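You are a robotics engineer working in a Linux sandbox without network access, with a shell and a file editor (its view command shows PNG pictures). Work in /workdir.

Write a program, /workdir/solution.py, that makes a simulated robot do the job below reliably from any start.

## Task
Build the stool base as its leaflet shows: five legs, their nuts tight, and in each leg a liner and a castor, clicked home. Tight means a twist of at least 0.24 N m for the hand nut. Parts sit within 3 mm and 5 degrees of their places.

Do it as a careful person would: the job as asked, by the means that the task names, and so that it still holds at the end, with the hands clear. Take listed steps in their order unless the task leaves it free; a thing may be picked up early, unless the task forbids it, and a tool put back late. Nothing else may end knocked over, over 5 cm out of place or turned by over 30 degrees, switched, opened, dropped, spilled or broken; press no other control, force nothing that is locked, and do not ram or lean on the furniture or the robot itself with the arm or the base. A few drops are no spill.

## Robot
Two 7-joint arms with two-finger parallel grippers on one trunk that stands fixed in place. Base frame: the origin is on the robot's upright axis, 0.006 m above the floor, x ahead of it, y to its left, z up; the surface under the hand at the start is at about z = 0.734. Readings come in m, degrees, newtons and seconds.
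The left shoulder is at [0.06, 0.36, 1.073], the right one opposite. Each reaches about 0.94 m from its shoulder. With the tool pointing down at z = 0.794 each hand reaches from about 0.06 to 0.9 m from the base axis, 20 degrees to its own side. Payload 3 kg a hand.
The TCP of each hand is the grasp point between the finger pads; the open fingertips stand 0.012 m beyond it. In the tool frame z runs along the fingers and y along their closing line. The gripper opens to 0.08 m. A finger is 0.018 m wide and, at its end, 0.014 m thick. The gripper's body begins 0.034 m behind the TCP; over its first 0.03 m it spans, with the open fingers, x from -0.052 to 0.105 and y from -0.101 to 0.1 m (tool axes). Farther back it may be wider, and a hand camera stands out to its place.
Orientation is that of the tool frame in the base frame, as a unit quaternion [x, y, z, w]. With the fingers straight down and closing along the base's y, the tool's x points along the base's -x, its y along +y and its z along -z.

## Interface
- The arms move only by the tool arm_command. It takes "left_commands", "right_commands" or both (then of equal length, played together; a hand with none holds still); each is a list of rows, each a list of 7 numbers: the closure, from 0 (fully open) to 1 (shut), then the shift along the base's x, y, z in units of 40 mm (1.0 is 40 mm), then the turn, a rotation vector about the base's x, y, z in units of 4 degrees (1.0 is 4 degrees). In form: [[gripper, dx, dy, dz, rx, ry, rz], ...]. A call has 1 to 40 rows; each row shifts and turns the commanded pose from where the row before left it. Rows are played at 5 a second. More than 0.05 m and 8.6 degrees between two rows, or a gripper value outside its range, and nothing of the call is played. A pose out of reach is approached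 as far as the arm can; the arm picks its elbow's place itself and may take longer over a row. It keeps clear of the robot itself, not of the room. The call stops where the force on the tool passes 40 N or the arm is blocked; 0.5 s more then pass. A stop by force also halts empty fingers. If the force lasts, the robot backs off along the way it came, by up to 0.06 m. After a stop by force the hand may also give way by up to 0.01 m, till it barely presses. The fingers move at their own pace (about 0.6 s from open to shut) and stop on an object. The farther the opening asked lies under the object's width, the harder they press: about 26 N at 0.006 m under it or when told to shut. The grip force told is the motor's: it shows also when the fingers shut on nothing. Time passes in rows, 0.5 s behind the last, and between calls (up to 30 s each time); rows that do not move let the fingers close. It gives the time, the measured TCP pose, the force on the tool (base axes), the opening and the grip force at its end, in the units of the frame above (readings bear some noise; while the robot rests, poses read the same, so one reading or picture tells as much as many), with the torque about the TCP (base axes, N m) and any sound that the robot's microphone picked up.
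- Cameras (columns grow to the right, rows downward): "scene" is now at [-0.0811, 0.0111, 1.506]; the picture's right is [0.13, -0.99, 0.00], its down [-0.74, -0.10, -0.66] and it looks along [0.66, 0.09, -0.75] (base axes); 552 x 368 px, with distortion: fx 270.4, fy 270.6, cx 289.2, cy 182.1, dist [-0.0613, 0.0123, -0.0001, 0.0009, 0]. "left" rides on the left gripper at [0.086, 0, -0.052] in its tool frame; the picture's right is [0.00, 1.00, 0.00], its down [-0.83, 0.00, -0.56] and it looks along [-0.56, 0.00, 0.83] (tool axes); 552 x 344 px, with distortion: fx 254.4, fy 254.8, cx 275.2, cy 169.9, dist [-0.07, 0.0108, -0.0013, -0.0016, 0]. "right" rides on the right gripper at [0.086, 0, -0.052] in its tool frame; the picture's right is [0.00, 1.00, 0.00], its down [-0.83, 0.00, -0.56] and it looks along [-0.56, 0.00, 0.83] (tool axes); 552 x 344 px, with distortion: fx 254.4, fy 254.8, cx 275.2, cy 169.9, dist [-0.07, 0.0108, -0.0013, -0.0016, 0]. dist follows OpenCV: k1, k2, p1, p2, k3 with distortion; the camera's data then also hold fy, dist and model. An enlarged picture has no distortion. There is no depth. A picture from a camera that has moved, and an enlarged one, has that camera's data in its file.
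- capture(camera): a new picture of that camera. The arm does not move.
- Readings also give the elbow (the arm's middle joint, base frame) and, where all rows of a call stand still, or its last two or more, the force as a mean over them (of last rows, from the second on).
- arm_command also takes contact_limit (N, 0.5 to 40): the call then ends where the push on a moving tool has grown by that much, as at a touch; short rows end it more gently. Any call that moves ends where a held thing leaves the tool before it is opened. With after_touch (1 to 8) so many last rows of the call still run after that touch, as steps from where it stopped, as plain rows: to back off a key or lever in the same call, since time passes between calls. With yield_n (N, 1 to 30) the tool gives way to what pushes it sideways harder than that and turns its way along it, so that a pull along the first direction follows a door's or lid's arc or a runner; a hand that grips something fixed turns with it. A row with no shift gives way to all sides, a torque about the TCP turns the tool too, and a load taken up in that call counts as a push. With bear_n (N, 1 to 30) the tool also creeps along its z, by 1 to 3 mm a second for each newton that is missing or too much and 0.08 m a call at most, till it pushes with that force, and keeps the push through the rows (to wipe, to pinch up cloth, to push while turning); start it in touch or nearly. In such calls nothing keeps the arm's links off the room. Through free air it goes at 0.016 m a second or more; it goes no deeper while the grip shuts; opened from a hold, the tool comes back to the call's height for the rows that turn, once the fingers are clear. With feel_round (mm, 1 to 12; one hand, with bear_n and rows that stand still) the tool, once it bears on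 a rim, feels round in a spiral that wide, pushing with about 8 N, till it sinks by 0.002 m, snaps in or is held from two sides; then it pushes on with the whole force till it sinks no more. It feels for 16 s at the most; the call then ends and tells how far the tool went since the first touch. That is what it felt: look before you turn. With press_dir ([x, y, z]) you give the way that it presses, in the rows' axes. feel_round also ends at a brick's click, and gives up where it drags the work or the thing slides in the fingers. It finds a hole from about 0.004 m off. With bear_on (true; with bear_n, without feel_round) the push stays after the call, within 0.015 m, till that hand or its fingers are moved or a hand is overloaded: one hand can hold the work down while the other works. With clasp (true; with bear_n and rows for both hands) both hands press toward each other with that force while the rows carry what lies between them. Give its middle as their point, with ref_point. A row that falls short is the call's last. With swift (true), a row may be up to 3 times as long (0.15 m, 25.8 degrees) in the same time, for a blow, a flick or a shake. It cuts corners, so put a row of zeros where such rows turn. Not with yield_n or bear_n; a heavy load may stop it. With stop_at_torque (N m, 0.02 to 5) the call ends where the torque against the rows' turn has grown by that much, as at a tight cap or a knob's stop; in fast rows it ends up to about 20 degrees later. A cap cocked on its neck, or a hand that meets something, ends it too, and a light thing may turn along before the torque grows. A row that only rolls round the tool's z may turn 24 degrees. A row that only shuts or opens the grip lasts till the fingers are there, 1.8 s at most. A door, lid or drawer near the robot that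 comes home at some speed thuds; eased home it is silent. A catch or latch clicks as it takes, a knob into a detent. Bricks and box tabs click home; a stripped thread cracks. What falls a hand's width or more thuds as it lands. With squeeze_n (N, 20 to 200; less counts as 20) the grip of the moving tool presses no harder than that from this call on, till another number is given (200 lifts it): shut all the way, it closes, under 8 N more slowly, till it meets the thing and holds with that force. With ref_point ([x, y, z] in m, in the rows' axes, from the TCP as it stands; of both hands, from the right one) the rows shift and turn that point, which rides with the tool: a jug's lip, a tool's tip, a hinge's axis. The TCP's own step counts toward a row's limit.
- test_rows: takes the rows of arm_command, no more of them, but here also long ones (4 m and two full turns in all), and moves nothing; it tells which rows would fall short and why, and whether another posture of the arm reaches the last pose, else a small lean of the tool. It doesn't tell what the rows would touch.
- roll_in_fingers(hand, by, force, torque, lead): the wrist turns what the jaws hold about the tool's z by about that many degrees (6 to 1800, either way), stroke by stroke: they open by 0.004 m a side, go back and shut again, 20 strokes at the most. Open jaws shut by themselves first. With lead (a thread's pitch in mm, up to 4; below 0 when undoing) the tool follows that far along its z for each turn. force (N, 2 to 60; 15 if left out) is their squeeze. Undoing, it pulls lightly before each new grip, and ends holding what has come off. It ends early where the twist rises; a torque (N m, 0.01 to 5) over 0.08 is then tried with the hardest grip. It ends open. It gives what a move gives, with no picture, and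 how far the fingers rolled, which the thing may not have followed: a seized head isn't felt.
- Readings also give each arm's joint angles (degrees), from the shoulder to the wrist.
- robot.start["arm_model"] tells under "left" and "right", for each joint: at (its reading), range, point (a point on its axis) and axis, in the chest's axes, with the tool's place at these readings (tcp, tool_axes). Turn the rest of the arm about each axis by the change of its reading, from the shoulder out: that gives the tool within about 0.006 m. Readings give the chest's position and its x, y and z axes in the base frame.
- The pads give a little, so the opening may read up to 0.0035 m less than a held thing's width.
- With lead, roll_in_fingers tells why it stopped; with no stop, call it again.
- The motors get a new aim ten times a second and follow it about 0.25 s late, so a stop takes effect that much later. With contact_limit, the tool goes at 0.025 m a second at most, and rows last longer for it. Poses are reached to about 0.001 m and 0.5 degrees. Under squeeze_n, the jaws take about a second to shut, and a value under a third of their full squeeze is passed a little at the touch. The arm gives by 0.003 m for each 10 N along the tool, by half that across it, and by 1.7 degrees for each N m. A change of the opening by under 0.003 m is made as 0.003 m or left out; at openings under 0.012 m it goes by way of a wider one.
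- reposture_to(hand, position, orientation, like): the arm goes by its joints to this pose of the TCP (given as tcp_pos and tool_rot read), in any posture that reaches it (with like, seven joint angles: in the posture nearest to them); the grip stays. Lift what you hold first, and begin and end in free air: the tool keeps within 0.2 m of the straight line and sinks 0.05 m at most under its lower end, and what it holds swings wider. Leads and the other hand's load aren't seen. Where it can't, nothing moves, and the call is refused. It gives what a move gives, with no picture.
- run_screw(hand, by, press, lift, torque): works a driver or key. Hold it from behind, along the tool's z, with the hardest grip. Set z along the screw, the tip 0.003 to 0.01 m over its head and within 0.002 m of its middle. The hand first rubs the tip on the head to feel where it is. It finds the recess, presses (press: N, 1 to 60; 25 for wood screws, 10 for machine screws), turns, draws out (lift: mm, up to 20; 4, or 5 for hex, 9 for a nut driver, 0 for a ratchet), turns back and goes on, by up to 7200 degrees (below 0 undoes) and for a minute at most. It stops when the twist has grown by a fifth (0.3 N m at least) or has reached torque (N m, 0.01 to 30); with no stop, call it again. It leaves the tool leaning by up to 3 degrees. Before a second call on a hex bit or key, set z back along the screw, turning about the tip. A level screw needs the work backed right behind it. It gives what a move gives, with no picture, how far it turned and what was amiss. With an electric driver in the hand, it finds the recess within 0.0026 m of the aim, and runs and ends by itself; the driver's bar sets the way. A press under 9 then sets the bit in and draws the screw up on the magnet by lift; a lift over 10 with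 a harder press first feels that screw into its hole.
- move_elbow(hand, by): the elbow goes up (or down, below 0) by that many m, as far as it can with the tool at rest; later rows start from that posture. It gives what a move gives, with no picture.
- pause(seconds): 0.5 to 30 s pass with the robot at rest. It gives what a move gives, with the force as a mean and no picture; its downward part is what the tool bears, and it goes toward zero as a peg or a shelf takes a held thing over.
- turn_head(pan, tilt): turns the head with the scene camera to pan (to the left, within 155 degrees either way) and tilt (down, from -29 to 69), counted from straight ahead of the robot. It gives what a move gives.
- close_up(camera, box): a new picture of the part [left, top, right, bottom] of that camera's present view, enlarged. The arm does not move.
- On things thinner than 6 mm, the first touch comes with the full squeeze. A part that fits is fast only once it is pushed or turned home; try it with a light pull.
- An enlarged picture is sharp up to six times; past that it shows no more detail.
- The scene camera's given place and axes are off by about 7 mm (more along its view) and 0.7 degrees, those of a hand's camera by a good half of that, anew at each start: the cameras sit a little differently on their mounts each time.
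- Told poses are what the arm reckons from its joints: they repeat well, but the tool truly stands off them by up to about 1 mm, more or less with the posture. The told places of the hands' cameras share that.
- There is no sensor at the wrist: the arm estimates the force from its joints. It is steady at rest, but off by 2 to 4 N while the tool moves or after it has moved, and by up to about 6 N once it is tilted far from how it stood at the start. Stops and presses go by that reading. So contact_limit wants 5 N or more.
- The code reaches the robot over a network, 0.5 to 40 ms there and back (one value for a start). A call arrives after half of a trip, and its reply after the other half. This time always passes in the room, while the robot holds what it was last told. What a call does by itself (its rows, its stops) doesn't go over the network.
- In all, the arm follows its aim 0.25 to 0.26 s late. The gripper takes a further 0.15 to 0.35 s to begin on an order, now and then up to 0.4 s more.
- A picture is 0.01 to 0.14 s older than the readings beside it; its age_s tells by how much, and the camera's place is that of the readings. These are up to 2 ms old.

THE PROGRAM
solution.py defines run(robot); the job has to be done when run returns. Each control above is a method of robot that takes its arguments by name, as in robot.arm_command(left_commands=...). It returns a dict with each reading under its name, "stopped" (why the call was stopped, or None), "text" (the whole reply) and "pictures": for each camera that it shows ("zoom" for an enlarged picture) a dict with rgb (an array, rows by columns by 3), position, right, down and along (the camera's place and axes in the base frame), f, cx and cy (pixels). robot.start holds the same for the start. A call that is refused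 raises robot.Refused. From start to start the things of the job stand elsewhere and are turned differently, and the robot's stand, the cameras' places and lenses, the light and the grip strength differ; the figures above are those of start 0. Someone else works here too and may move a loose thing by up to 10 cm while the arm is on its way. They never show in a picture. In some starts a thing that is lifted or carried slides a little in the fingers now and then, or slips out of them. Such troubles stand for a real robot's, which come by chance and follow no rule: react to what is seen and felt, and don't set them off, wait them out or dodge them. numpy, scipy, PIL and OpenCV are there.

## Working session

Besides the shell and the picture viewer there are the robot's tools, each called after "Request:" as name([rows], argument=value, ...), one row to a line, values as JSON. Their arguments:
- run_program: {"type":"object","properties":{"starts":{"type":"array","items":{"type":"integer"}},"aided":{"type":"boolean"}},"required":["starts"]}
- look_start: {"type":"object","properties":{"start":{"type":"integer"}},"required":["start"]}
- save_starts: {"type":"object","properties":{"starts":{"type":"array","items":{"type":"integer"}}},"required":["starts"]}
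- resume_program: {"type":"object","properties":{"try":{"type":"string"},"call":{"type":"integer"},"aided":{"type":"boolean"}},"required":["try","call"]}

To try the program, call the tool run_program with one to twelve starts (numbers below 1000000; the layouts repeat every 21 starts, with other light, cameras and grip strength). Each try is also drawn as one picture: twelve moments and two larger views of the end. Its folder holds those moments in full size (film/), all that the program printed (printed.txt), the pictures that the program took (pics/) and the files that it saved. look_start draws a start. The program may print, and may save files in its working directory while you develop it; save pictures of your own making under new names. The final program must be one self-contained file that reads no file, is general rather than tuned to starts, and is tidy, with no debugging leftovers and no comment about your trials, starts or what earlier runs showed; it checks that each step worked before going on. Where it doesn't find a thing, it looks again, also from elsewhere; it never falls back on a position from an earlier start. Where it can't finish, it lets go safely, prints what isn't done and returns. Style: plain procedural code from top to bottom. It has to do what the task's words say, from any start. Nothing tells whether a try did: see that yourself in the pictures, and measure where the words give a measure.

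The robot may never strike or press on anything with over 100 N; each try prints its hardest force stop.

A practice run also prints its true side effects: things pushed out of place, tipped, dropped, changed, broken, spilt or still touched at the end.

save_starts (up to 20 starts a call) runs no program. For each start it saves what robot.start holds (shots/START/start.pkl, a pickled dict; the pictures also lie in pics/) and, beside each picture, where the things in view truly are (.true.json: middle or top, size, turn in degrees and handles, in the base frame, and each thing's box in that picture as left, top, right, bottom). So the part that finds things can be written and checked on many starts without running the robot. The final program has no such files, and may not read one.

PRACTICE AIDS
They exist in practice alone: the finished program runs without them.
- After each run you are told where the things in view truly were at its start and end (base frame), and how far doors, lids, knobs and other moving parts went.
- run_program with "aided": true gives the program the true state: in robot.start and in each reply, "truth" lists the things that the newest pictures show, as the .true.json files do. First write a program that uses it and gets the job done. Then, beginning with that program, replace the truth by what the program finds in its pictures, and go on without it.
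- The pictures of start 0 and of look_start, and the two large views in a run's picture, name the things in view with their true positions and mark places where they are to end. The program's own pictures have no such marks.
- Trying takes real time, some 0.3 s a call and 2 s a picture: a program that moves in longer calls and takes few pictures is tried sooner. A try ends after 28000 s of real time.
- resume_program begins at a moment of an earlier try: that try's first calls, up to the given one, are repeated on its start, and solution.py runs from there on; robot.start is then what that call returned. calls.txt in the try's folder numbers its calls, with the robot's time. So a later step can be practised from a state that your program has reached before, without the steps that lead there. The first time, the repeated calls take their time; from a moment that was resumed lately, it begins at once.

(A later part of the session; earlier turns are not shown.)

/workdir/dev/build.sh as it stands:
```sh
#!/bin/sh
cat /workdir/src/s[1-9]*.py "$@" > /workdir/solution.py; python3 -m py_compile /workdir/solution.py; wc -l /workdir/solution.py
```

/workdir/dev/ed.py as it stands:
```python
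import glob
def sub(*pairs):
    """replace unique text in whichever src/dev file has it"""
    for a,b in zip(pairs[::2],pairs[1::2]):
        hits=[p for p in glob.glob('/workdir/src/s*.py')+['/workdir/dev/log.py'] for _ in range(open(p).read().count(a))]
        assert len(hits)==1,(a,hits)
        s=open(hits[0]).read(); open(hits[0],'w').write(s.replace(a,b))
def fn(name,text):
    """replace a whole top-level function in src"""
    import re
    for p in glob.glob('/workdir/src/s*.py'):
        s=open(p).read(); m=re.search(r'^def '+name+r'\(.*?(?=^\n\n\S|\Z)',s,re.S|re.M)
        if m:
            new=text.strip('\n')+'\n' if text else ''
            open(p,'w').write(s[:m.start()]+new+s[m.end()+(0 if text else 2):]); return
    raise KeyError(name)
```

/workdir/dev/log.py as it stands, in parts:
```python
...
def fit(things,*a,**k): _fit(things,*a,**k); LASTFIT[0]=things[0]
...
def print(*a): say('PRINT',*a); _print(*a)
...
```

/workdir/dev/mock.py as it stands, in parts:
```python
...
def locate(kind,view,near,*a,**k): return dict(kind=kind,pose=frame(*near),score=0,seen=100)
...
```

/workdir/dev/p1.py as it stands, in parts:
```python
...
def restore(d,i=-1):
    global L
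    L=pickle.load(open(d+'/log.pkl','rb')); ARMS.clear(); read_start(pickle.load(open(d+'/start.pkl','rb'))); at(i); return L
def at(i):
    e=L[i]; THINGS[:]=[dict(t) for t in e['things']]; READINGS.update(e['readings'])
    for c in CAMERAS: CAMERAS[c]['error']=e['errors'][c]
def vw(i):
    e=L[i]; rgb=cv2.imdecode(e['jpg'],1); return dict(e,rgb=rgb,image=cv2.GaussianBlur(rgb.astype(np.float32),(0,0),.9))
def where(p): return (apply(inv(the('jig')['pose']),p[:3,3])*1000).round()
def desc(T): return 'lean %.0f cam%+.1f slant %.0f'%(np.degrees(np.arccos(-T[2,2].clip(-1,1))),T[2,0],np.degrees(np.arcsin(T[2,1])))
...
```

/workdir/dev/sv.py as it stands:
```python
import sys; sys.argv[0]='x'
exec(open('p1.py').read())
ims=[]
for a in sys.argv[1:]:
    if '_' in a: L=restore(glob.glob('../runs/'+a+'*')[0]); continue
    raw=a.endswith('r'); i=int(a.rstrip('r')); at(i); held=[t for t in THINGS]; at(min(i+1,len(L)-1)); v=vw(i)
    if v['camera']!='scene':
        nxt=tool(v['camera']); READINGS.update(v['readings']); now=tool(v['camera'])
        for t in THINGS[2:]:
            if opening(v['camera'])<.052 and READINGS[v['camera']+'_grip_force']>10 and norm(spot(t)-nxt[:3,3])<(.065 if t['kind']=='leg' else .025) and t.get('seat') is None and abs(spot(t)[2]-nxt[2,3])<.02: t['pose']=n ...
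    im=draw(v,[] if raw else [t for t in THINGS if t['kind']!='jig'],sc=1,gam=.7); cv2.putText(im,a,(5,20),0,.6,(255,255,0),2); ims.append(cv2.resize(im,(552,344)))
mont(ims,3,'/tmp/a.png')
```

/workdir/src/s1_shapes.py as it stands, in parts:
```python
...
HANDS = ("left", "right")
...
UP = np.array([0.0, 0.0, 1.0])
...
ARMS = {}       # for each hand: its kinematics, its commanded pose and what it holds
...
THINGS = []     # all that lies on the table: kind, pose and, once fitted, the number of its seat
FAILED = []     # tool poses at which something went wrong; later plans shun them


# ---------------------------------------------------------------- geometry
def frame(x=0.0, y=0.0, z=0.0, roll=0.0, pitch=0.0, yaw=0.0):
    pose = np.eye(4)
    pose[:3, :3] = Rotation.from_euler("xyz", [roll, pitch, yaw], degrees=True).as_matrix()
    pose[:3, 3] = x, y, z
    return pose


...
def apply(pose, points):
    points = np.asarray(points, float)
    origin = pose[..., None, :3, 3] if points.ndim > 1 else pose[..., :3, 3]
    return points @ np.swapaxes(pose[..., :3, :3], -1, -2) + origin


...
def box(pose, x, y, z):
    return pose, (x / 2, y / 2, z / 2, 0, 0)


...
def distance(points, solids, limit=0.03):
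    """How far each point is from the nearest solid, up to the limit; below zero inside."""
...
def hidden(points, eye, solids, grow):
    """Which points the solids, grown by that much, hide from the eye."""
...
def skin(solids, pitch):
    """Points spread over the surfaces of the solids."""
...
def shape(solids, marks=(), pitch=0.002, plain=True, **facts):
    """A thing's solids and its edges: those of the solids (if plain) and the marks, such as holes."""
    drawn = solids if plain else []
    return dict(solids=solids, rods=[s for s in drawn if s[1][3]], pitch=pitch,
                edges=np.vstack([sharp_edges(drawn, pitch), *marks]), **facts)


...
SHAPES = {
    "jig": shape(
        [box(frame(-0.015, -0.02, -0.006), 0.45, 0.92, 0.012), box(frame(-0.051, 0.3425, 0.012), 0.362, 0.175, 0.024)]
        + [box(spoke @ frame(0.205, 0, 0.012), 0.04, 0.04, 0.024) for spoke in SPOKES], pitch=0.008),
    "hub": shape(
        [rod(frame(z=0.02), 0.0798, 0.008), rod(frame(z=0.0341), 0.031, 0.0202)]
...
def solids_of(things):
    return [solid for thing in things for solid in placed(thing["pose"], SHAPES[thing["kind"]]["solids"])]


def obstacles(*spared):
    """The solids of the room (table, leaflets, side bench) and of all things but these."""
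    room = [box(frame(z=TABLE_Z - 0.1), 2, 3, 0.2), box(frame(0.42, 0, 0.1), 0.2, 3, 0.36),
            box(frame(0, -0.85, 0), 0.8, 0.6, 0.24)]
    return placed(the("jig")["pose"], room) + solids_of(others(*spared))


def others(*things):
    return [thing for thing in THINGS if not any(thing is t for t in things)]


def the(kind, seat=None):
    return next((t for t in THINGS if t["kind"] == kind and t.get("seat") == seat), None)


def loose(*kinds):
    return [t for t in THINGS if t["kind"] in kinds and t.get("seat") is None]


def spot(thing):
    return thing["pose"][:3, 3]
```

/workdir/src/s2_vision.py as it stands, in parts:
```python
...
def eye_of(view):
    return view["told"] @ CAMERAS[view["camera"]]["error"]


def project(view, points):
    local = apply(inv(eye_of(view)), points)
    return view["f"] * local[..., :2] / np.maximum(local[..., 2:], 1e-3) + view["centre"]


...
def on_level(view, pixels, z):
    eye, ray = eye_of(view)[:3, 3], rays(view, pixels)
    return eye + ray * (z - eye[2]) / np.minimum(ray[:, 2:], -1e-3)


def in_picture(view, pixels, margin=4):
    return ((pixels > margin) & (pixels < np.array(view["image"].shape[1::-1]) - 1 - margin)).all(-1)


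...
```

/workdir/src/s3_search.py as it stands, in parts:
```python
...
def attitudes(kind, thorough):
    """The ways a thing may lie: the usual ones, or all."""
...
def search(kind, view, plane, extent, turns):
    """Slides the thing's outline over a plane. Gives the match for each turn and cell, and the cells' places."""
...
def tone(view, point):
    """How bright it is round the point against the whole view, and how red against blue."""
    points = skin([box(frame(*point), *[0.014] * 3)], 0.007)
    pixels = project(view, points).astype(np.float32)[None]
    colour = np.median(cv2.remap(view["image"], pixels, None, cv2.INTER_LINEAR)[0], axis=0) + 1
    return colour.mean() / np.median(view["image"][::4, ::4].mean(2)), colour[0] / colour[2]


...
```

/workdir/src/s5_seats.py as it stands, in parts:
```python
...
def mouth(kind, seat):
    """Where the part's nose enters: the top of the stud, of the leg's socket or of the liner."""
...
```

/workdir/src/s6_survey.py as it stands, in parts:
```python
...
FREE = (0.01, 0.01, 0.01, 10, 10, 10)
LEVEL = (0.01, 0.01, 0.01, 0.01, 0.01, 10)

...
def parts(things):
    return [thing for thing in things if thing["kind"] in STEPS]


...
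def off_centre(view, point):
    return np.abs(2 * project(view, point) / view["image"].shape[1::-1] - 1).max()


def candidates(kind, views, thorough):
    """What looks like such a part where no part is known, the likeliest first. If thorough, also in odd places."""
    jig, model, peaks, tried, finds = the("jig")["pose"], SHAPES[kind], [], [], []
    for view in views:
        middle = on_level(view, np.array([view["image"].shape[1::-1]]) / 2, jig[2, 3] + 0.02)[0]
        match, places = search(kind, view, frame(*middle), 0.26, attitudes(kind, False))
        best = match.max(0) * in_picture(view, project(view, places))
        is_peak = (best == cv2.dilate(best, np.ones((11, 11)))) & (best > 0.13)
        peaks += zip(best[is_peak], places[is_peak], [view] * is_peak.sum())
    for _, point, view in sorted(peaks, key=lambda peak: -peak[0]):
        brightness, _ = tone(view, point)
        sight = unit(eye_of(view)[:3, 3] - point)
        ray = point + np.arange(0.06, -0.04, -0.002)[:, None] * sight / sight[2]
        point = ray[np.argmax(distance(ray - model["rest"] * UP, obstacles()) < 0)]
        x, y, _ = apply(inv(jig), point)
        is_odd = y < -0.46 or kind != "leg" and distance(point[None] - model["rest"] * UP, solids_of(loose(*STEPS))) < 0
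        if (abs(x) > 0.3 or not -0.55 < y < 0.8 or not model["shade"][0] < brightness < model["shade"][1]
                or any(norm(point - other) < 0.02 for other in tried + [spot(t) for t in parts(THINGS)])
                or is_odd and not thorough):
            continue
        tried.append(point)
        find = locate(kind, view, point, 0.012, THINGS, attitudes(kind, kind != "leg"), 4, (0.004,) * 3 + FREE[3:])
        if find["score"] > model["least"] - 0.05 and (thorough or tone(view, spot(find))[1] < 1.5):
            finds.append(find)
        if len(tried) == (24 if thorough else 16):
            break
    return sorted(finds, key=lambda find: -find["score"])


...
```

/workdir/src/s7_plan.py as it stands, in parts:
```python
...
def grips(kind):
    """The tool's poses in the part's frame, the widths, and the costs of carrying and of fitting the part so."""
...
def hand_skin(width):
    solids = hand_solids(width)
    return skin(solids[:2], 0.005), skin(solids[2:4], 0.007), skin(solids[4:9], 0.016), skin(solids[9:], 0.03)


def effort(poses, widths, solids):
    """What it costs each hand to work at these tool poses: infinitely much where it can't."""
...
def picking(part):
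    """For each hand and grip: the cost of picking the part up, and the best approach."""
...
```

View /tmp/a.png

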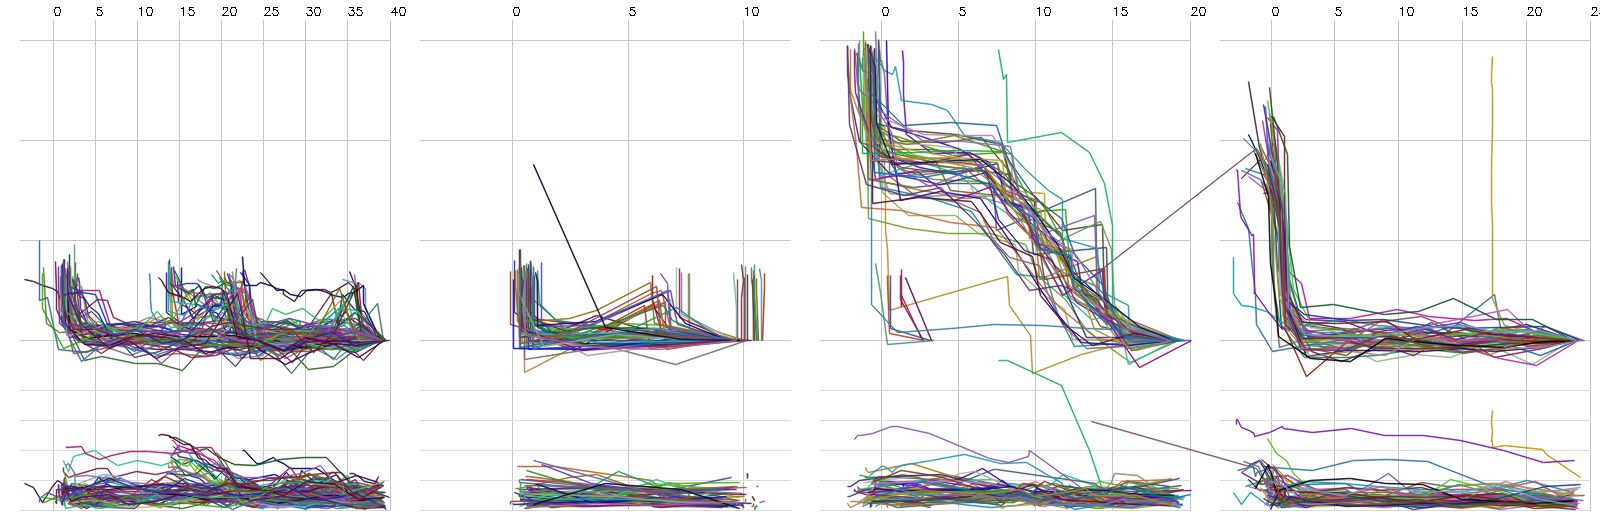

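```bash
cd /workdir/dev; echo 71; ./o 020_start71 "inspect.* castor|PLAN.* castor" 150 | head -24; echo 72; ./o 020_start72 . 150 | grep -A9 -m1 "PLAN nut 2"; echo 69;  ./o 020_start69 . 170 | grep -A9 -m1 "PLAN castor 2"; echo 73; ./o 020_start73 . 170 | grep -B5 -A2 -E "is caught|did not get|met some"
```

```text
71
#65 inspect v36 castor [-115 399 54] 0.70>0.55 moved 15 seat None err [2 0 -0.2] tilt 0/3
#69 inspect v38 castor [37 400 55] 0.64>0.54 moved 9 seat None err [154.3 2.1 0.5] tilt 0/3
#73 inspect v40 castor [-217 464 16] 0.60>0.50 moved 8 seat None err [-0.1 -0.7 -0.2] tilt 87/87
#77 inspect v42 castor [-127 228 22] 0.55>0.57 moved 4 seat None err [-0.4 -1.2 0.1] tilt 90/90
#81 inspect v44 castor [228 143 16] 0.46>0.51 moved 14 seat None err [337.2 -69.3 -1.2] tilt 111/90
#1354 PLAN castor 2 castor [37 400 55] left cost 0.5 grip [-13 0 0] 45 0 lean 10 cam-0.2 -> 2 lean 10 cam-0.2 5s
#1395 PLAN castor 3 castor [-115 399 54] left cost 0.2 grip [-13 0 0] 45 0 lean 0 cam-0.0 -> 3 lean 0 cam-0.0 2s
#1430 PLAN castor 4 castor [-127 228 22] left cost 4.4 grip [0 -16 0] 50 0 lean 30 cam+0.5 -> 4 lean 60 cam-0.9 1s
#1469 PLAN castor 1 castor [-217 464 16] left cost 4.7 grip [0 -16 0] 50 0 lean 45 cam+0.6 slant -17 -> 1 lean 45 cam-0.7 1s
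72
#415 PLAN nut 2 nut [22 278 32] left cost 0.1 grip [0 0 6] 30 0 lean 0 cam-0.0 -> 2 lean 0 cam-0.0 6s
#418 confirm v112 nut True 0.72 [0 -0.8 0.1 0 0 0.1] err [76.6 -4 -0.4] tilt 0/0
#430 hold v113 0.46 n97 [1.2 0.7 -0.5 0 -0.2 0.2] open 0.0313 err [83.3 -314.1 111.1] tilt 0/0
#431 sight v114 0.67 n281 [1.2 0.3 0 -0.2]
#434 hold v115 0.48 n104 [0.7 -0.4 0.2 -0.1 0.3 -0.1] open 0.0313 err [84.2 -314.6 41.8] tilt 0/0
#435 sight v116 0.64 n602 [-0.3 -0.1 -0.4 -0.1]
#448 push p6 short 0.1 from [0.5 0.6] end [-0.1 0.7 0.1 0.1 0.1 0.2] F [-4 1.8 7] open 31.3 6:6 4:3 0:6 0:7
#452 confirm v117 nut True 0.54 [0.6 0.1 0.1 0 0 -0.7] err [85.5 -313.4 29] tilt 0/0
#456 confirm v118 nut True 0.51 [-1.1 -0.3 0.2 0 0 -0.3] err [84.4 -313.7 29.2] tilt 0/0
#466 roll 260 of 260 q7 46.2 [1.3, 0.1, 0.5] -0.03 0.0303 None
69
#1987 PLAN castor 2 castor [-188 401 56] left cost 1.4 grip [-13 0 0] 45 0 lean 20 cam+0.3 -> 2 lean 20 cam+0.3 5s
#1990 confirm v419 castor True 0.39 [0.3 -0.1 0.1 0 0 0.2] err [0.3 0.9 -0.9] tilt 0/4
#2001 hold v420 0.43 n119 [-1.4 0.6 1.1 1.7 2.2 1.2] open 0.0451 err [-1.3 0.6 -3.1] tilt 3/4
#2002 sight v421 0.20 n116 [0 0 0 0]
#2005 hold v422 0.38 n116 [-0.6 -0.2 0.3 0 0.7 -0.4] open 0.0451 err [-1.8 -0.1 -4] tilt 1/2
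#2006 sight v423 0.13 n197 [0 0 0 0]
#2009 TEXT left hand out of reach, approached as far as the arm can: row 1 (row 1: the arm is stretched; short by 0.003 m and 0.0 degrees)
#2013 TEXT left hand out of reach, approached as far as the arm can: row 1 (row 1: the arm is stretched; short by 0.004 m and 0.0 degrees)
#2025 push p50 short 17.4 from [-0.9 0.7] end [-3 1.5 17.4 -0.1 -0.5 0.2] F [3.5 -3.3 28.4] open 45.1 17:4 17:8 17:12 17:14 17:17 17:21 17:25 17:26 17:26 17:28
#2026 PRINT castor 3: the castor could not be set in place
73
#423 confirm v118 leg True 0.72 [0.4 0.7 0 0.1 0 -0.2] err [1.1 0.2 -0.7] tilt 0/0
#432 STOP arm_command stopped in row 9 (right hand): the held thing left the tool; the commanded pose is now the measured one
#445 push p7 short 19.0 from [0.2 -0.1] end [0.6 -0.3 19 0 -0.2 0] F [1.9 1 6.7] open 0.0 19:3 19:5 19:7
#449 confirm v119 leg False 0.21 [-1.4 0.4 0 0 0 -0.1] err [0.1 -0.1 18.6] tilt 0/0
#453 inspect v120 leg [18 -269 13] 0.70>0.72 moved 19 seat None err [0 -0.1 -0.6] tilt 0/0
#453 PRINT leg 1: the leg is caught
#464 inspect v128 castor [229 416 17] 0.41>0.56 moved 15 seat None err [382 -138.5 10.5] tilt 109/90
#464 PLAN leg 0 leg [18 -269 13] right cost 1.7 grip [-17 0 5] 32 0 lean 20 cam+0.3 -> 0 lean 20 cam+0.3 1s
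--
#1498 push p25 short -0.1 from [0.3 0] end [0 0 -0.1 0.2 -0.2 0.4] F [3.6 -0.5 18] open 49.0 1:3 1:6 1:11 1:14 -0:18
#1502 confirm v250 castor True 0.74 [0.5 -0.3 0.2 -0.1 0 0.2] err [0.5 0.1 0.6] tilt 0/0
#1502 DONE castor 3 wall 3349
#1502 PLAN castor 4 castor [29 189 23] left cost 6.5 grip [0 -16 0] 50 0 lean 0 cam-0.0 -> None lean 0 cam-0.0 6s
#1506 confirm v251 castor True 0.71 [0.2 0.3 0.1 0 0.1 -0.2] err [-121.9 50.5 -51.2] tilt 90/0
#1517 PRINT castor 5: the fingers did not get the castor
#1528 inspect v258 castor [-9 171 22] 0.69>0.17 moved 42 seat None GONE err [-161.3 24.2 -42.9] tilt 131/0
#1533 inspect v260 castor [126 205 23] 0.66>0.67 moved 1 seat None err [-26.8 74.2 -51.2] tilt 90/0
--
#1644 push p28 short -0.2 from [0.4 0.7] end [0.5 -0.4 -0.2 0 0 0] F [-1.1 -1.8 18] open 48.7 1:8 1:14 -0:18
#1648 confirm v279 castor True 0.76 [-0.1 -0.4 0.1 0 0 0.2] err [-220.1 -78.6 0] tilt 0/0
#1648 DONE castor 1 wall 3546
#1648 PLAN castor 0 castor [-207 464 11] left cost 7.6 grip [0 -16 0] 50 0 lean 15 cam+0.3 -> None lean 15 cam+0.3 4s
#1652 confirm v280 castor True 0.62 [0.1 0.1 0.1 0 0 -0.2] err [0.3 -0.2 -0.5] tilt 90/90
#1656 PRINT castor 1: the hand met something on its way down
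#1663 PLAN castor 0 castor [-206 464 11] left cost 7.9 grip [0 -16 0] 50 0 lean 45 cam+0.7 -> None lean 45 cam+0.7 4s
#1666 confirm v287 castor True 0.72 [-0.5 -0.2 0.1 0 -0.1 0.1] err [-0.2 -0.4 -0.4] tilt 90/90
```

```bash
cd /workdir/dev; cat > t.py <<'EOF'
exec(open('p1.py').read())
restore('../runs/020_start71')
c=loose('castor')[0]; print(spot(c),where(c['pose']),[norm(spot(c)-ARMS[h]['point'][0]) for h in HANDS], (inv(the('jig')['pose'])@c['pose']).round(2))
p,a=picking(c); print(p.min(1),(p<np.inf).sum(1))
P,W,C,F=grips('castor'); e=effort(c['pose']@P,W+.012,[]); print((e<np.inf).sum(1),e.min(1))
for h in (0,1):
  for i in np.argsort(e[h])[:4]: print(h,e[h,i],desc(c['pose']@P[i]))
import glob
for d in sorted(glob.glob('../runs/020*')):
    restore(d)
    if THINGS: print(d[-2:],spot(the('hub')).round(3),[round(min(norm(mouth('castor',s)[:3,3]-ARMS[h]['point'][0]) for h in HANDS),3) for s in (2,3)])
EOF
python3 t.py; python3 sv.py 020_start71 44r 45 020_start63 110 111 020_start68 153r 154r
```

```text
[0.87 0.31 0.77] [228. 143.  16.] [np.float64(0.8634422792541397), np.float64(1.0907203850229423)] [[-0.1  -0.36  0.93  0.23]
 [-0.99 -0.   -0.11  0.14]
 [ 0.04 -0.93 -0.36  0.02]
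 [ 0.    0.    0.    1.  ]]
[inf inf] [0 0]
[35  0] [0.49  inf]
0 0.49356219641529026 lean 9 cam-0.2 slant -2
0 0.5163334961439356 lean 9 cam-0.2 slant -2
0 0.5283941215466328 lean 10 cam+0.2 slant -3
0 0.5287313916014986 lean 10 cam-0.2 slant 3
1 inf lean 111 cam-0.0 slant -69
1 inf lean 111 cam+0.0 slant 69
1 inf lean 110 cam-0.1 slant -69
1 inf lean 110 cam+0.1 slant 69
63 [0.67 0.1  0.75] [np.float64(0.881), np.float64(0.852)]
64 [ 0.7  -0.    0.75] [np.float64(0.882), np.float64(0.9)]
66 [0.68 0.05 0.75] [np.float64(0.881), np.float64(0.85)]
67 [0.71 0.17 0.75] [np.float64(0.931), np.float64(0.864)]
68 [0.73 0.04 0.74] [np.float64(0.911), np.float64(0.922)]
69 [0.64 0.07 0.75] [np.float64(0.851), np.float64(0.824)]
71 [0.64 0.16 0.76] [np.float64(0.862), np.float64(0.799)]
72 [0.64 0.03 0.75] [np.float64(0.838), np.float64(0.833)]
73 [0.69 0.04 0.76] [np.float64(0.9), np.float64(0.846)]
74 [0.64 0.21 0.75] [np.float64(0.845), np.float64(0.785)]
```

View /tmp/a.png

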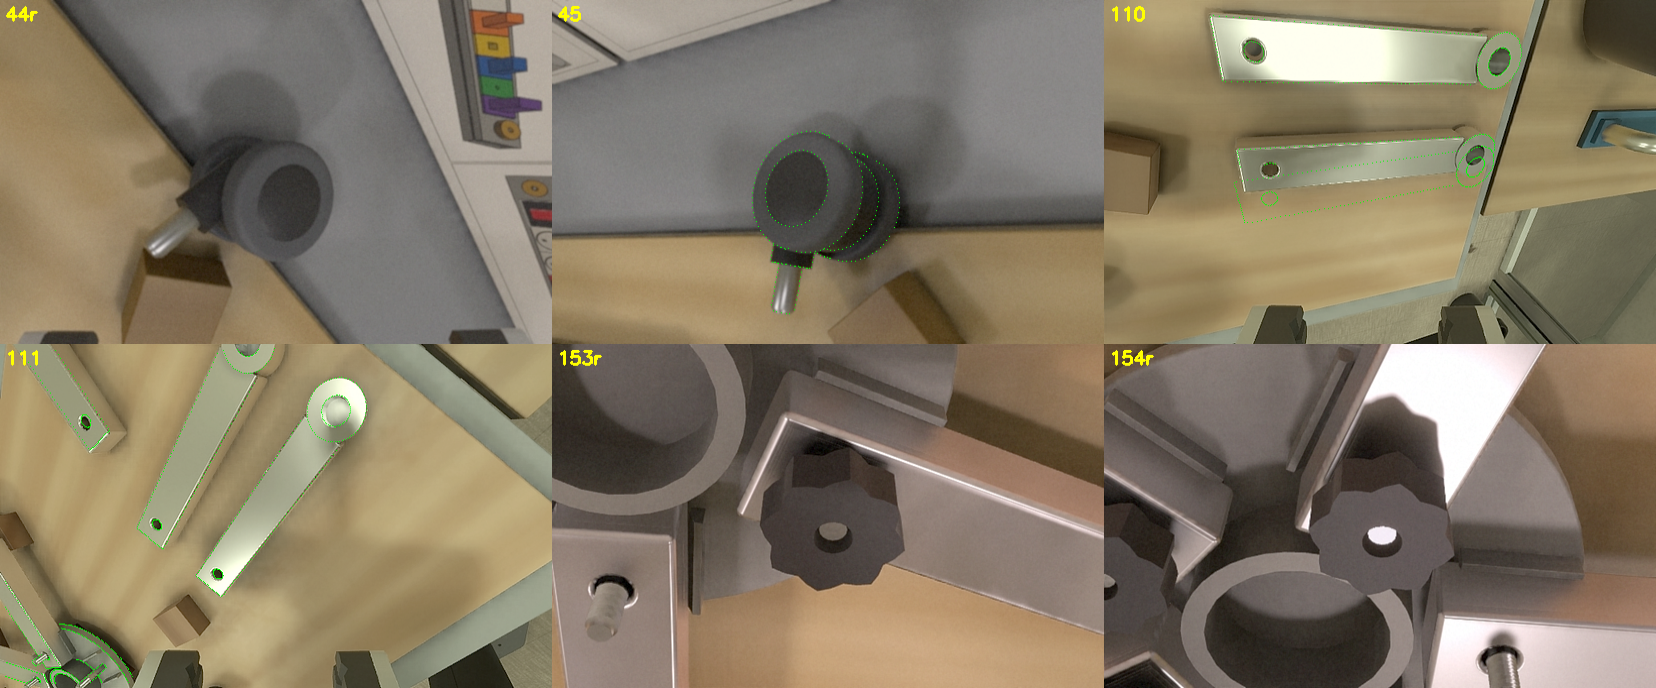

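```bash
cd /workdir/dev; cat > t.py <<'EOF'
exec(open('p1.py').read())
restore('../runs/020_start71')
c=loose('castor')[0]
P,W,C,F=grips('castor'); e=effort(c['pose']@P,W+.012,[]); O=obstacles(c)
for i in np.argsort(e[0])[:35]:
    T=c['pose']@P[i]; print('%.1f'%e[0,i],desc(T),W[i],(P[i][:3,3]*1000).round(),'ax',T[:3,2].round(1),'y',T[:2,1].round(1),[ (round(1000*distance(apply(T,p),O).min()),int(np.argmin([distance(apply(T,p),[o]).min() for o in O]))) for p in hand_skin(W[i]+.012)])
EOF
python3 t.py
```

```text
0.5 lean 9 cam-0.2 slant -2 0.05 [0. 0. 0.] ax [ 0.2 -0.1 -1. ] y [0.1 1. ] [(8, 10), (17, 25), (-6, 27), (4, 26)]
0.5 lean 9 cam-0.2 slant -2 0.05 [  0. -16.   0.] ax [ 0.2 -0.1 -1. ] y [0.1 1. ] [(23, 10), (10, 25), (-7, 27), (18, 26)]
0.5 lean 10 cam+0.2 slant -3 0.05 [0. 0. 0.] ax [ 0.1  0.1 -1. ] y [ 0.1 -1. ] [(7, 10), (18, 10), (-9, 1), (1, 25)]
0.5 lean 10 cam-0.2 slant 3 0.05 [0. 0. 0.] ax [ 0.1  0.1 -1. ] y [-0.1  1. ] [(7, 10), (18, 10), (-8, 27), (1, 25)]
0.5 lean 9 cam+0.2 slant 2 0.05 [0. 0. 0.] ax [ 0.2 -0.1 -1. ] y [-0.1 -1. ] [(8, 10), (17, 25), (-9, 1), (4, 26)]
0.6 lean 9 cam+0.2 slant 2 0.05 [  0. -16.   0.] ax [ 0.2 -0.1 -1. ] y [-0.1 -1. ] [(23, 10), (10, 25), (-15, 1), (18, 26)]
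0.6 lean 10 cam+0.2 slant -3 0.05 [  0. -16.   0.] ax [ 0.1  0.1 -1. ] y [ 0.1 -1. ] [(22, 10), (24, 25), (-15, 1), (15, 25)]
0.6 lean 10 cam-0.2 slant 3 0.05 [  0. -16.   0.] ax [ 0.1  0.1 -1. ] y [-0.1  1. ] [(22, 10), (24, 25), (-6, 26), (15, 25)]
0.8 lean 24 cam-0.4 slant -2 0.05 [  0. -16.   0.] ax [ 0.4 -0.1 -0.9] y [0.1 1. ] [(24, 10), (8, 25), (-6, 25), (10, 26)]
0.8 lean 13 cam-0.2 slant -8 0.05 [0. 0. 0.] ax [ 0.1 -0.2 -1. ] y [0.3 0.9] [(7, 10), (9, 25), (-6, 25), (7, 26)]
0.8 lean 24 cam+0.4 slant -3 0.05 [  0. -16.   0.] ax [ 0.4  0.1 -0.9] y [ 0.1 -1. ] [(23, 10), (21, 25), (-7, 27), (6, 25)]
0.8 lean 24 cam-0.4 slant 3 0.05 [  0. -16.   0.] ax [ 0.4  0.1 -0.9] y [-0.1  1. ] [(23, 10), (21, 25), (-7, 27), (6, 25)]
0.8 lean 13 cam-0.2 slant -8 0.05 [  0. -16.   0.] ax [ 0.1 -0.2 -1. ] y [0.3 0.9] [(21, 15), (0, 25), (-6, 27), (20, 26)]
0.9 lean 24 cam+0.4 slant 2 0.05 [  0. -16.   0.] ax [ 0.4 -0.1 -0.9] y [-0.1 -1. ] [(24, 10), (8, 25), (-6, 25), (10, 26)]
1.0 lean 26 cam-0.4 slant -8 0.05 [  0. -16.   0.] ax [ 0.4 -0.3 -0.9] y [0.3 0.9] [(21, 22), (0, 25), (-7, 27), (13, 26)]
1.0 lean 27 cam+0.4 slant -8 0.05 [  0. -16.   0.] ax [ 0.3  0.3 -0.9] y [ 0.4 -0.9] [(22, 0), (24, 26), (-6, 25), (6, 25)]
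1.0 lean 27 cam-0.4 slant 8 0.05 [  0. -16.   0.] ax [ 0.3  0.3 -0.9] y [-0.4  0.9] [(22, 0), (24, 26), (-8, 21), (6, 25)]
1.2 lean 30 cam-0.5 slant -12 0.05 [  0. -16.   0.] ax [ 0.3 -0.4 -0.9] y [0.5 0.8] [(11, 22), (-5, 25), (-8, 27), (19, 26)]
1.3 lean 39 cam-0.6 slant 3 0.05 [  0. -16.   0.] ax [ 0.6  0.1 -0.8] y [-0.1  1. ] [(25, 0), (22, 25), (-6, 21), (3, 25)]
1.3 lean 13 cam+0.2 slant -8 0.05 [  0. -16.   0.] ax [ 0.1  0.2 -1. ] y [ 0.4 -0.9] [(23, 10), (26, 26), (-16, 1), (13, 25)]
1.3 lean 39 cam+0.6 slant -3 0.05 [  0. -16.   0.] ax [ 0.6  0.1 -0.8] y [ 0.1 -1. ] [(25, 0), (22, 25), (-10, 22), (3, 25)]
1.3 lean 13 cam-0.2 slant 8 0.05 [  0. -16.   0.] ax [ 0.1  0.2 -1. ] y [-0.4  0.9] [(23, 10), (26, 26), (-7, 27), (13, 25)]
1.4 lean 41 cam-0.6 slant -8 0.05 [  0. -16.   0.] ax [ 0.6 -0.3 -0.8] y [0.3 0.9] [(20, 15), (0, 25), (-7, 27), (11, 26)]
1.4 lean 41 cam-0.6 slant 8 0.05 [  0. -16.   0.] ax [ 0.6  0.4 -0.8] y [-0.4  0.9] [(22, 0), (23, 26), (-10, 21), (1, 25)]
1.4 lean 41 cam+0.6 slant -8 0.05 [  0. -16.   0.] ax [ 0.6  0.4 -0.8] y [ 0.4 -0.9] [(22, 0), (23, 26), (-11, 22), (1, 25)]
1.6 lean 44 cam-0.7 slant -12 0.05 [  0. -16.   0.] ax [ 0.5 -0.5 -0.7] y [0.5 0.8] [(10, 22), (-6, 25), (-8, 27), (20, 26)]
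1.6 lean 39 cam-0.6 slant -2 0.05 [  0. -16.   0.] ax [ 0.6 -0.1 -0.8] y [0.1 1. ] [(26, 0), (9, 25), (-6, 25), (7, 26)]
1.7 lean 35 cam-0.5 slant -16 0.05 [  0. -16.   0.] ax [ 0.2 -0.6 -0.8] y [0.7 0.6] [(3, 22), (-7, 27), (-8, 27), (24, 1)]
1.7 lean 18 cam-0.2 slant -12 0.05 [0. 0. 0.] ax [ 0.1 -0.3 -1. ] y [0.5 0.8] [(5, 15), (2, 22), (-7, 27), (12, 26)]
1.8 lean 44 cam+0.7 slant 12 0.05 [  0. -16.   0.] ax [ 0.5 -0.5 -0.7] y [-0.5 -0.8] [(10, 22), (-6, 25), (-8, 27), (20, 26)]
1.9 lean 49 cam-0.7 slant -16 0.05 [  0. -16.   0.] ax [ 0.3 -0.7 -0.7] y [0.7 0.6] [(2, 22), (-7, 27), (-6, 27), (30, 0)]
1.9 lean 49 cam+0.7 slant 16 0.05 [  0. -16.   0.] ax [ 0.3 -0.7 -0.7] y [-0.7 -0.6] [(2, 22), (-7, 27), (-6, 27), (30, 0)]
2.3 lean 41 cam+0.6 slant 8 0.05 [  0. -16.   0.] ax [ 0.6 -0.3 -0.8] y [-0.3 -0.9] [(20, 15), (0, 25), (-7, 27), (11, 26)]
2.6 lean 18 cam-0.2 slant -12 0.05 [  0. -16.   0.] ax [ 0.1 -0.3 -1. ] y [0.5 0.8] [(12, 15), (-5, 25), (-8, 27), (13, 1)]
2.9 lean 35 cam+0.5 slant 16 0.05 [  0. -16.   0.] ax [ 0.2 -0.6 -0.8] y [-0.7 -0.6] [(3, 22), (-7, 27), (-8, 27), (24, 1)]
```

```bash
cd /workdir/dev; python3 sv.py 020_start67 20 21 66 67 68 69
```

```text
(no output)
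```

View /tmp/a.png

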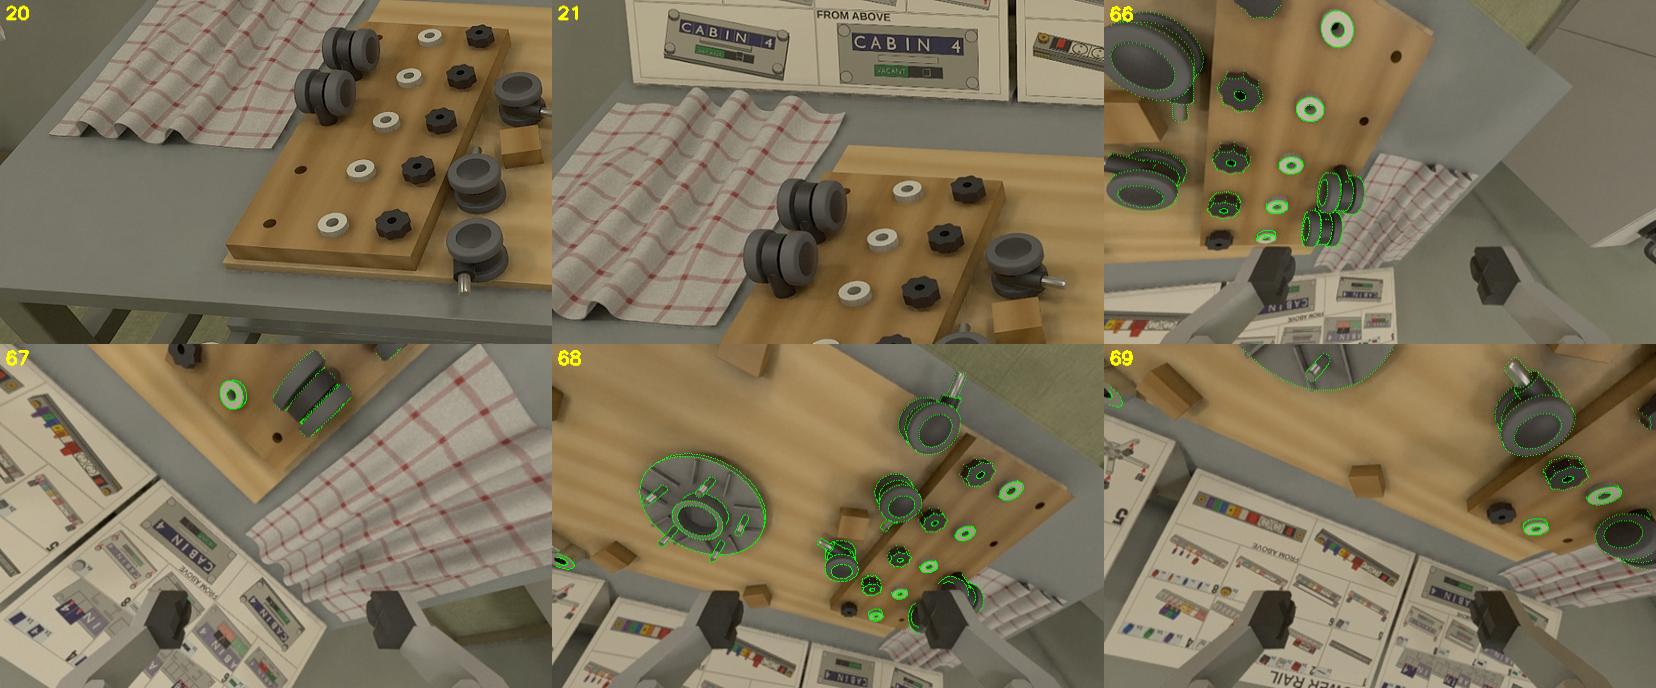

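```bash
cd /workdir/dev; cat > t.py <<'EOF'
exec(open('p1.py').read())
restore('../runs/020_start67'); at(64); J=the('jig')['pose']; p=apply(J,(.099,.278,.0325))
THINGS.pop()
for i in (20,21,22,23,66,68,69):
    v=vw(i)
    if not in_picture(v,project(v,p)): continue
    middle = on_level(v, np.array([v["image"].shape[1::-1]]) / 2, J[2, 3] + 0.02)[0]
    m,pl=search('nut',v,frame(*middle),.26,attitudes('nut',False)); b=m.max(0); near=norm(project(v,pl)-project(v,p),axis=-1)<8
    f=locate('nut',v,p,.012,THINGS,attitudes('nut',True),4,(.004,)*3+FREE[3:])
    print(i,b[near].max(initial=0),(b>b[near].max(initial=0)).sum(),tone(v,p),f['score'],where(f['pose']),tone(v,spot(f)))
import glob
S={}
for d in sorted(glob.glob('../runs/020*')):
    L=restore(d)
    if len(L)<70: continue
    k=next(i for i,e in enumerate(L) if len(e['things'])>=21); at(k+2)
    for kind in ('nut','liner','castor'):
      for cam,R in (('head',range(20,26)),('hand',range(26,k))):
        T=[tone(v,spot(t)) for v in map(vw,R) for t in loose(kind) if t.get('sure') and in_picture(v,project(v,spot(t)),15) and not hidden(spot(t)[None],eye_of(v)[:3,3],v['screens']+solids_of(others(t)),0.002)[0]]
        S.setdefault((kind,cam),[]).extend(T)
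for k,T in S.items(): print(k,len(T),np.percentile(T,[0,5,50,95,100],axis=0).T.round(2).tolist())
EOF
python3 t.py
```

```text
20 0.52815974 62 (np.float32(0.2669037), np.float32(1.6723897)) 0.5410238294829138 [ 99. 278.  33.] (np.float32(0.27296296), np.float32(1.5175471))
21 0.57436514 0 (np.float32(0.22771189), np.float32(1.712908)) 0.5643821608738291 [100. 278.  33.] (np.float32(0.24802524), np.float32(1.5526909))
22 0.27595273 5107 (np.float32(0.21106169), np.float32(2.0804882)) 0.39879244742939735 [ 95. 283.  30.] (np.float32(0.24906193), np.float32(1.8678191))
23 0.5538969 1 (np.float32(0.2337404), np.float32(1.7773564)) 0.5861944316166056 [100. 278.  33.] (np.float32(0.24535775), np.float32(1.5973829))
66 0.38410622 608 (np.float32(0.25480515), np.float32(1.5466843)) 0.4044306654799077 [100. 278.  31.] (np.float32(0.24051279), np.float32(1.6627611))
68 0.4498609 49 (np.float32(0.22032636), np.float32(1.7060982)) 0.3134295488320812 [ 99. 277.  32.] (np.float32(0.22274092), np.float32(1.6542072))
69 0.4101688 1576 (np.float32(0.24202935), np.float32(1.3462865)) 0.45647218704304776 [100. 278.  32.] (np.float32(0.25399038), np.float32(1.2795194))
('nut', 'head') 117 [[0.25, 0.27, 0.33, 0.42, 0.46], [1.01, 1.02, 1.19, 1.44, 1.52]]
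('nut', 'hand') 212 [[0.14, 0.21, 0.48, 0.71, 0.89], [0.9, 0.95, 1.16, 1.88, 2.6]]
('liner', 'head') 120 [[0.84, 1.05, 1.38, 1.71, 1.81], [1.08, 1.09, 1.18, 1.36, 1.46]]
('liner', 'hand') 263 [[0.76, 1.0, 1.71, 2.17, 2.59], [0.98, 1.01, 1.22, 1.61, 1.99]]
('castor', 'head') 92 [[0.26, 0.37, 0.52, 0.68, 0.75], [0.97, 0.98, 1.08, 1.26, 1.3]]
('castor', 'hand') 170 [[0.19, 0.27, 0.57, 0.77, 1.04], [0.89, 0.91, 1.14, 1.5, 1.73]]
```

```bash
cd /workdir/dev; cat > e.py <<'EOF'
from ed import *
fn('tone','''
def looks_right(view, kind, point):
    """Whether it is as bright round the point, against the whole view, as such a part is, and not brown like wood."""
    pixels = project(view, skin([box(frame(*point), *[0.012] * 3)], 0.007)).astype(np.float32)
    colour = np.median(cv2.remap(view["image"], pixels[None], None, cv2.INTER_LINEAR)[0], axis=0) + 3
    darkest, brightest = np.median(view["image"][::4, ::4].mean(2)) * np.array(SHAPES[kind]["shade"])
    return darkest < colour.mean() < brightest and (colour[0] < 1.8 * colour[2] or kind == "leg")
''')
fn('candidates','''
def doubt(kind, point):
    """What speaks against a find: close looks that found no such part there."""
    return 0.1 * sum(decoy["kind"] == kind and norm(spot(decoy) - point) < 0.025 for decoy in DECOYS)


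def candidates(kind, views):
    """What looks like such a part where no part is known, the likeliest first."""
    jig, model, peaks, finds = the("jig")["pose"], SHAPES[kind], [], []
    for view in views:
        middle = on_level(view, np.array([view["image"].shape[1::-1]]) / 2, jig[2, 3] + 0.02)[0]
        match, places = search(kind, view, frame(*middle), 0.26, attitudes(kind, False))
        best = match.max(0) * in_picture(view, project(view, places))
        is_peak = (best == cv2.dilate(best, np.ones((11, 11)))) & (best > 0.13)
        peaks += zip(best[is_peak], places[is_peak], [view] * is_peak.sum())
    tried, known, solids = [spot(part) for part in parts(THINGS)], solids_of(parts(THINGS)), obstacles()
    for _, point, view in sorted(peaks, key=lambda peak: -peak[0]):
        eye = eye_of(view)[:3, 3]
        ray = point + np.arange(0.06, -0.04, -0.002)[:, None] * (eye - point) / (eye - point)[2]
        point = ray[np.argmax(distance(ray - model["rest"] * UP, solids) < 0)]
        x, y, _ = apply(inv(jig), point)
        if (abs(x) > 0.3 or not -0.55 < y < 0.8 or any(norm(point - other) < 0.02 for other in tried)
                or not looks_right(view, kind, point) or hidden(point[None], eye, known + view["screens"], 0)[0]):
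            continue
        tried.append(point)
        finds.append(locate(kind, view, point, 0.012, THINGS, attitudes(kind, kind != "leg"), 4, NEAR))
        fit(finds[-1:], [other for other in views if off_centre(other, point) < 1], NEAR, THINGS)
        if len(finds) == 3 * len(views):
            break
    finds = [find for find in finds if find["score"] > 0.7 * model["least"]]
    return sorted(finds, key=lambda find: doubt(kind, spot(find)) - find["score"])
''')
sub('''LEVEL = (0.01''','''NEAR = (0.004, 0.004, 0.004, 10, 10, 10)
LEVEL = (0.01''','''later plans shun them
''','''later plans shun them
DECOYS = []     # what looked like a part, but was none at a close look
''')
EOF
python3 e.py; sh build.sh; cat t0.py | head -20; cat > t.py <<'EOF'
exec(open('p1.py').read())
restore('../runs/020_start67')
J=the('jig')['pose']
H=[i for i,e in enumerate(L[:-1]) if e['radius']==.2]; print(H)
for h in (66,H[24]):
  S=[i for i in range(h) if L[i]['camera']=='scene'][-6:]
  for kind in ('nut','liner','castor'):
    for V in (S,S+list(range(h,h+6))):
      at(h)
      if kind=='nut': p=apply(J,(.099,.278,.0325))
      else: t=loose(kind)[1]; p=spot(t); THINGS[:]=others(t)
      t0=time.time(); C=candidates(kind,[vw(i) for i in V])
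      print(h,kind,len(V),'%.0fs'%(time.time()-t0),' '.join(('*' if norm(spot(c)-p)<.015 else '%s'%where(c['pose']).astype(int))+'%.2f/%d'%(c['score'],c['seen']) for c in C[:5]),len(C))
EOF
python3 t.py
```

```text
1454 /workdir/solution.py
import sys,pickle,glob,time,os
os.environ['OMP_NUM_THREADS']='1';os.environ['OPENBLAS_NUM_THREADS']='1'
for f in sorted(glob.glob('/workdir/src/s[1-9]*.py')): exec(compile(open(f).read(),f,'exec'))
from vis import mont
np.set_printoptions(precision=2,suppress=True,linewidth=200)
def reset():
    THINGS.clear()
    for c in('scene','left','right'): CAMERAS[c]=dict(error=np.eye(4))
def load(d):
    L=pickle.load(open(d+'/log.pkl','rb')); V=[]
    for p in L:
        if 'dist' in p and np.any(p['dist']):
            K=np.array([[p['f'],0,p['cx']],[0,p['fy'],p['cy']],[0,0,1]]);K2=K.copy();K2[1,1]=K[0,0]
            p=dict(p,rgb=cv2.undistort(p['rgb'],K,np.array(p['dist'],float),None,K2),wide=True)
        scr=[]
        if p['cam']!='scene':
            T=frame(*p['tcp'][0]);T[:3,:3]=p['tcp'][1]; scr=placed(T,hand_solids(p['opening'])[:5])
        v=make_view(p['cam'],p,scr); v.update(tag=p['tag'],rgb=p['rgb'],truth=p['truth'],wide=p.get('wide',False),tcp=T if scr else None); V.append(v)
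    return V
def jig_truth(V):
[66, 67, 68, 69, 70, 71, 138, 139, 140, 141, 142, 143, 220, 221, 222, 223, 224, 225, 288, 289, 290, 291, 292, 293, 308, 309, 310, 311, 312, 313, 330, 331, 332, 333, 334, 335, 350, 351, 352, 353, 354, 355, 370, 371, 372, 373, 374, 375, 395, 396, 397, 398, 399, 400, 417, 418, 419, 420, 421, 422, 471, 472, 473, 474, 475, 476]
66 nut 6 2s [ 163 -488    4]0.74/132 [112 283  22]0.61/237 [27 52 25]0.57/126 *0.57/298 [ 39 377  58]0.53/211 13
66 nut 12 6s [ 163 -490    0]0.47/254 *0.43/611 [29 54 24]0.42/194 [  5 457  -5]0.39/141 [ 83 457   1]0.38/156 11
66 liner 6 3s *0.87/256 [120 477  -4]0.58/96 [-211 -496  -14]0.53/178 [-183 -484   11]0.47/209 4
66 liner 12 7s *0.79/524 1
66 castor 6 7s [  1 209  24]0.65/788 *0.61/595 *0.61/593 [-27 407  45]0.61/568 [ 29 394  63]0.49/644 9
66 castor 12 12s *0.55/947 *0.55/948 [  1 209  25]0.49/1283 [ 39 400  55]0.47/508 [-20 411  39]0.46/825 6
308 nut 6 2s [ -25 -490   -1]0.77/188 [  95 -489    1]0.77/184 [  32 -488    3]0.76/182 [ 123 -489    1]0.75/172 [ -16 -497  -13]0.74/154 15
308 nut 12 6s [ 119 -489    1]0.59/233 [ 140 -495   -9]0.58/184 [ -16 -501  -21]0.52/229 [  97 -490   -1]0.52/284 *0.51/479 11
308 liner 6 3s *0.88/256 [119 477  -3]0.54/96 [160 587  -5]0.43/561 3
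308 liner 12 6s [ -31 -498  -17]0.44/501 [  13 -498  -17]0.44/491 [-124 -498  -17]0.43/261 [-101 -498  -17]0.42/276 4
308 castor 6 5s *0.63/552 *0.62/590 *0.62/592 [ 34 397  59]0.56/596 [-38  61  58]0.39/474 9
308 castor 12 13s *0.55/1265 *0.55/1263 [ 25 392  66]0.32/989 [-24 408  43]0.31/1072 4
```

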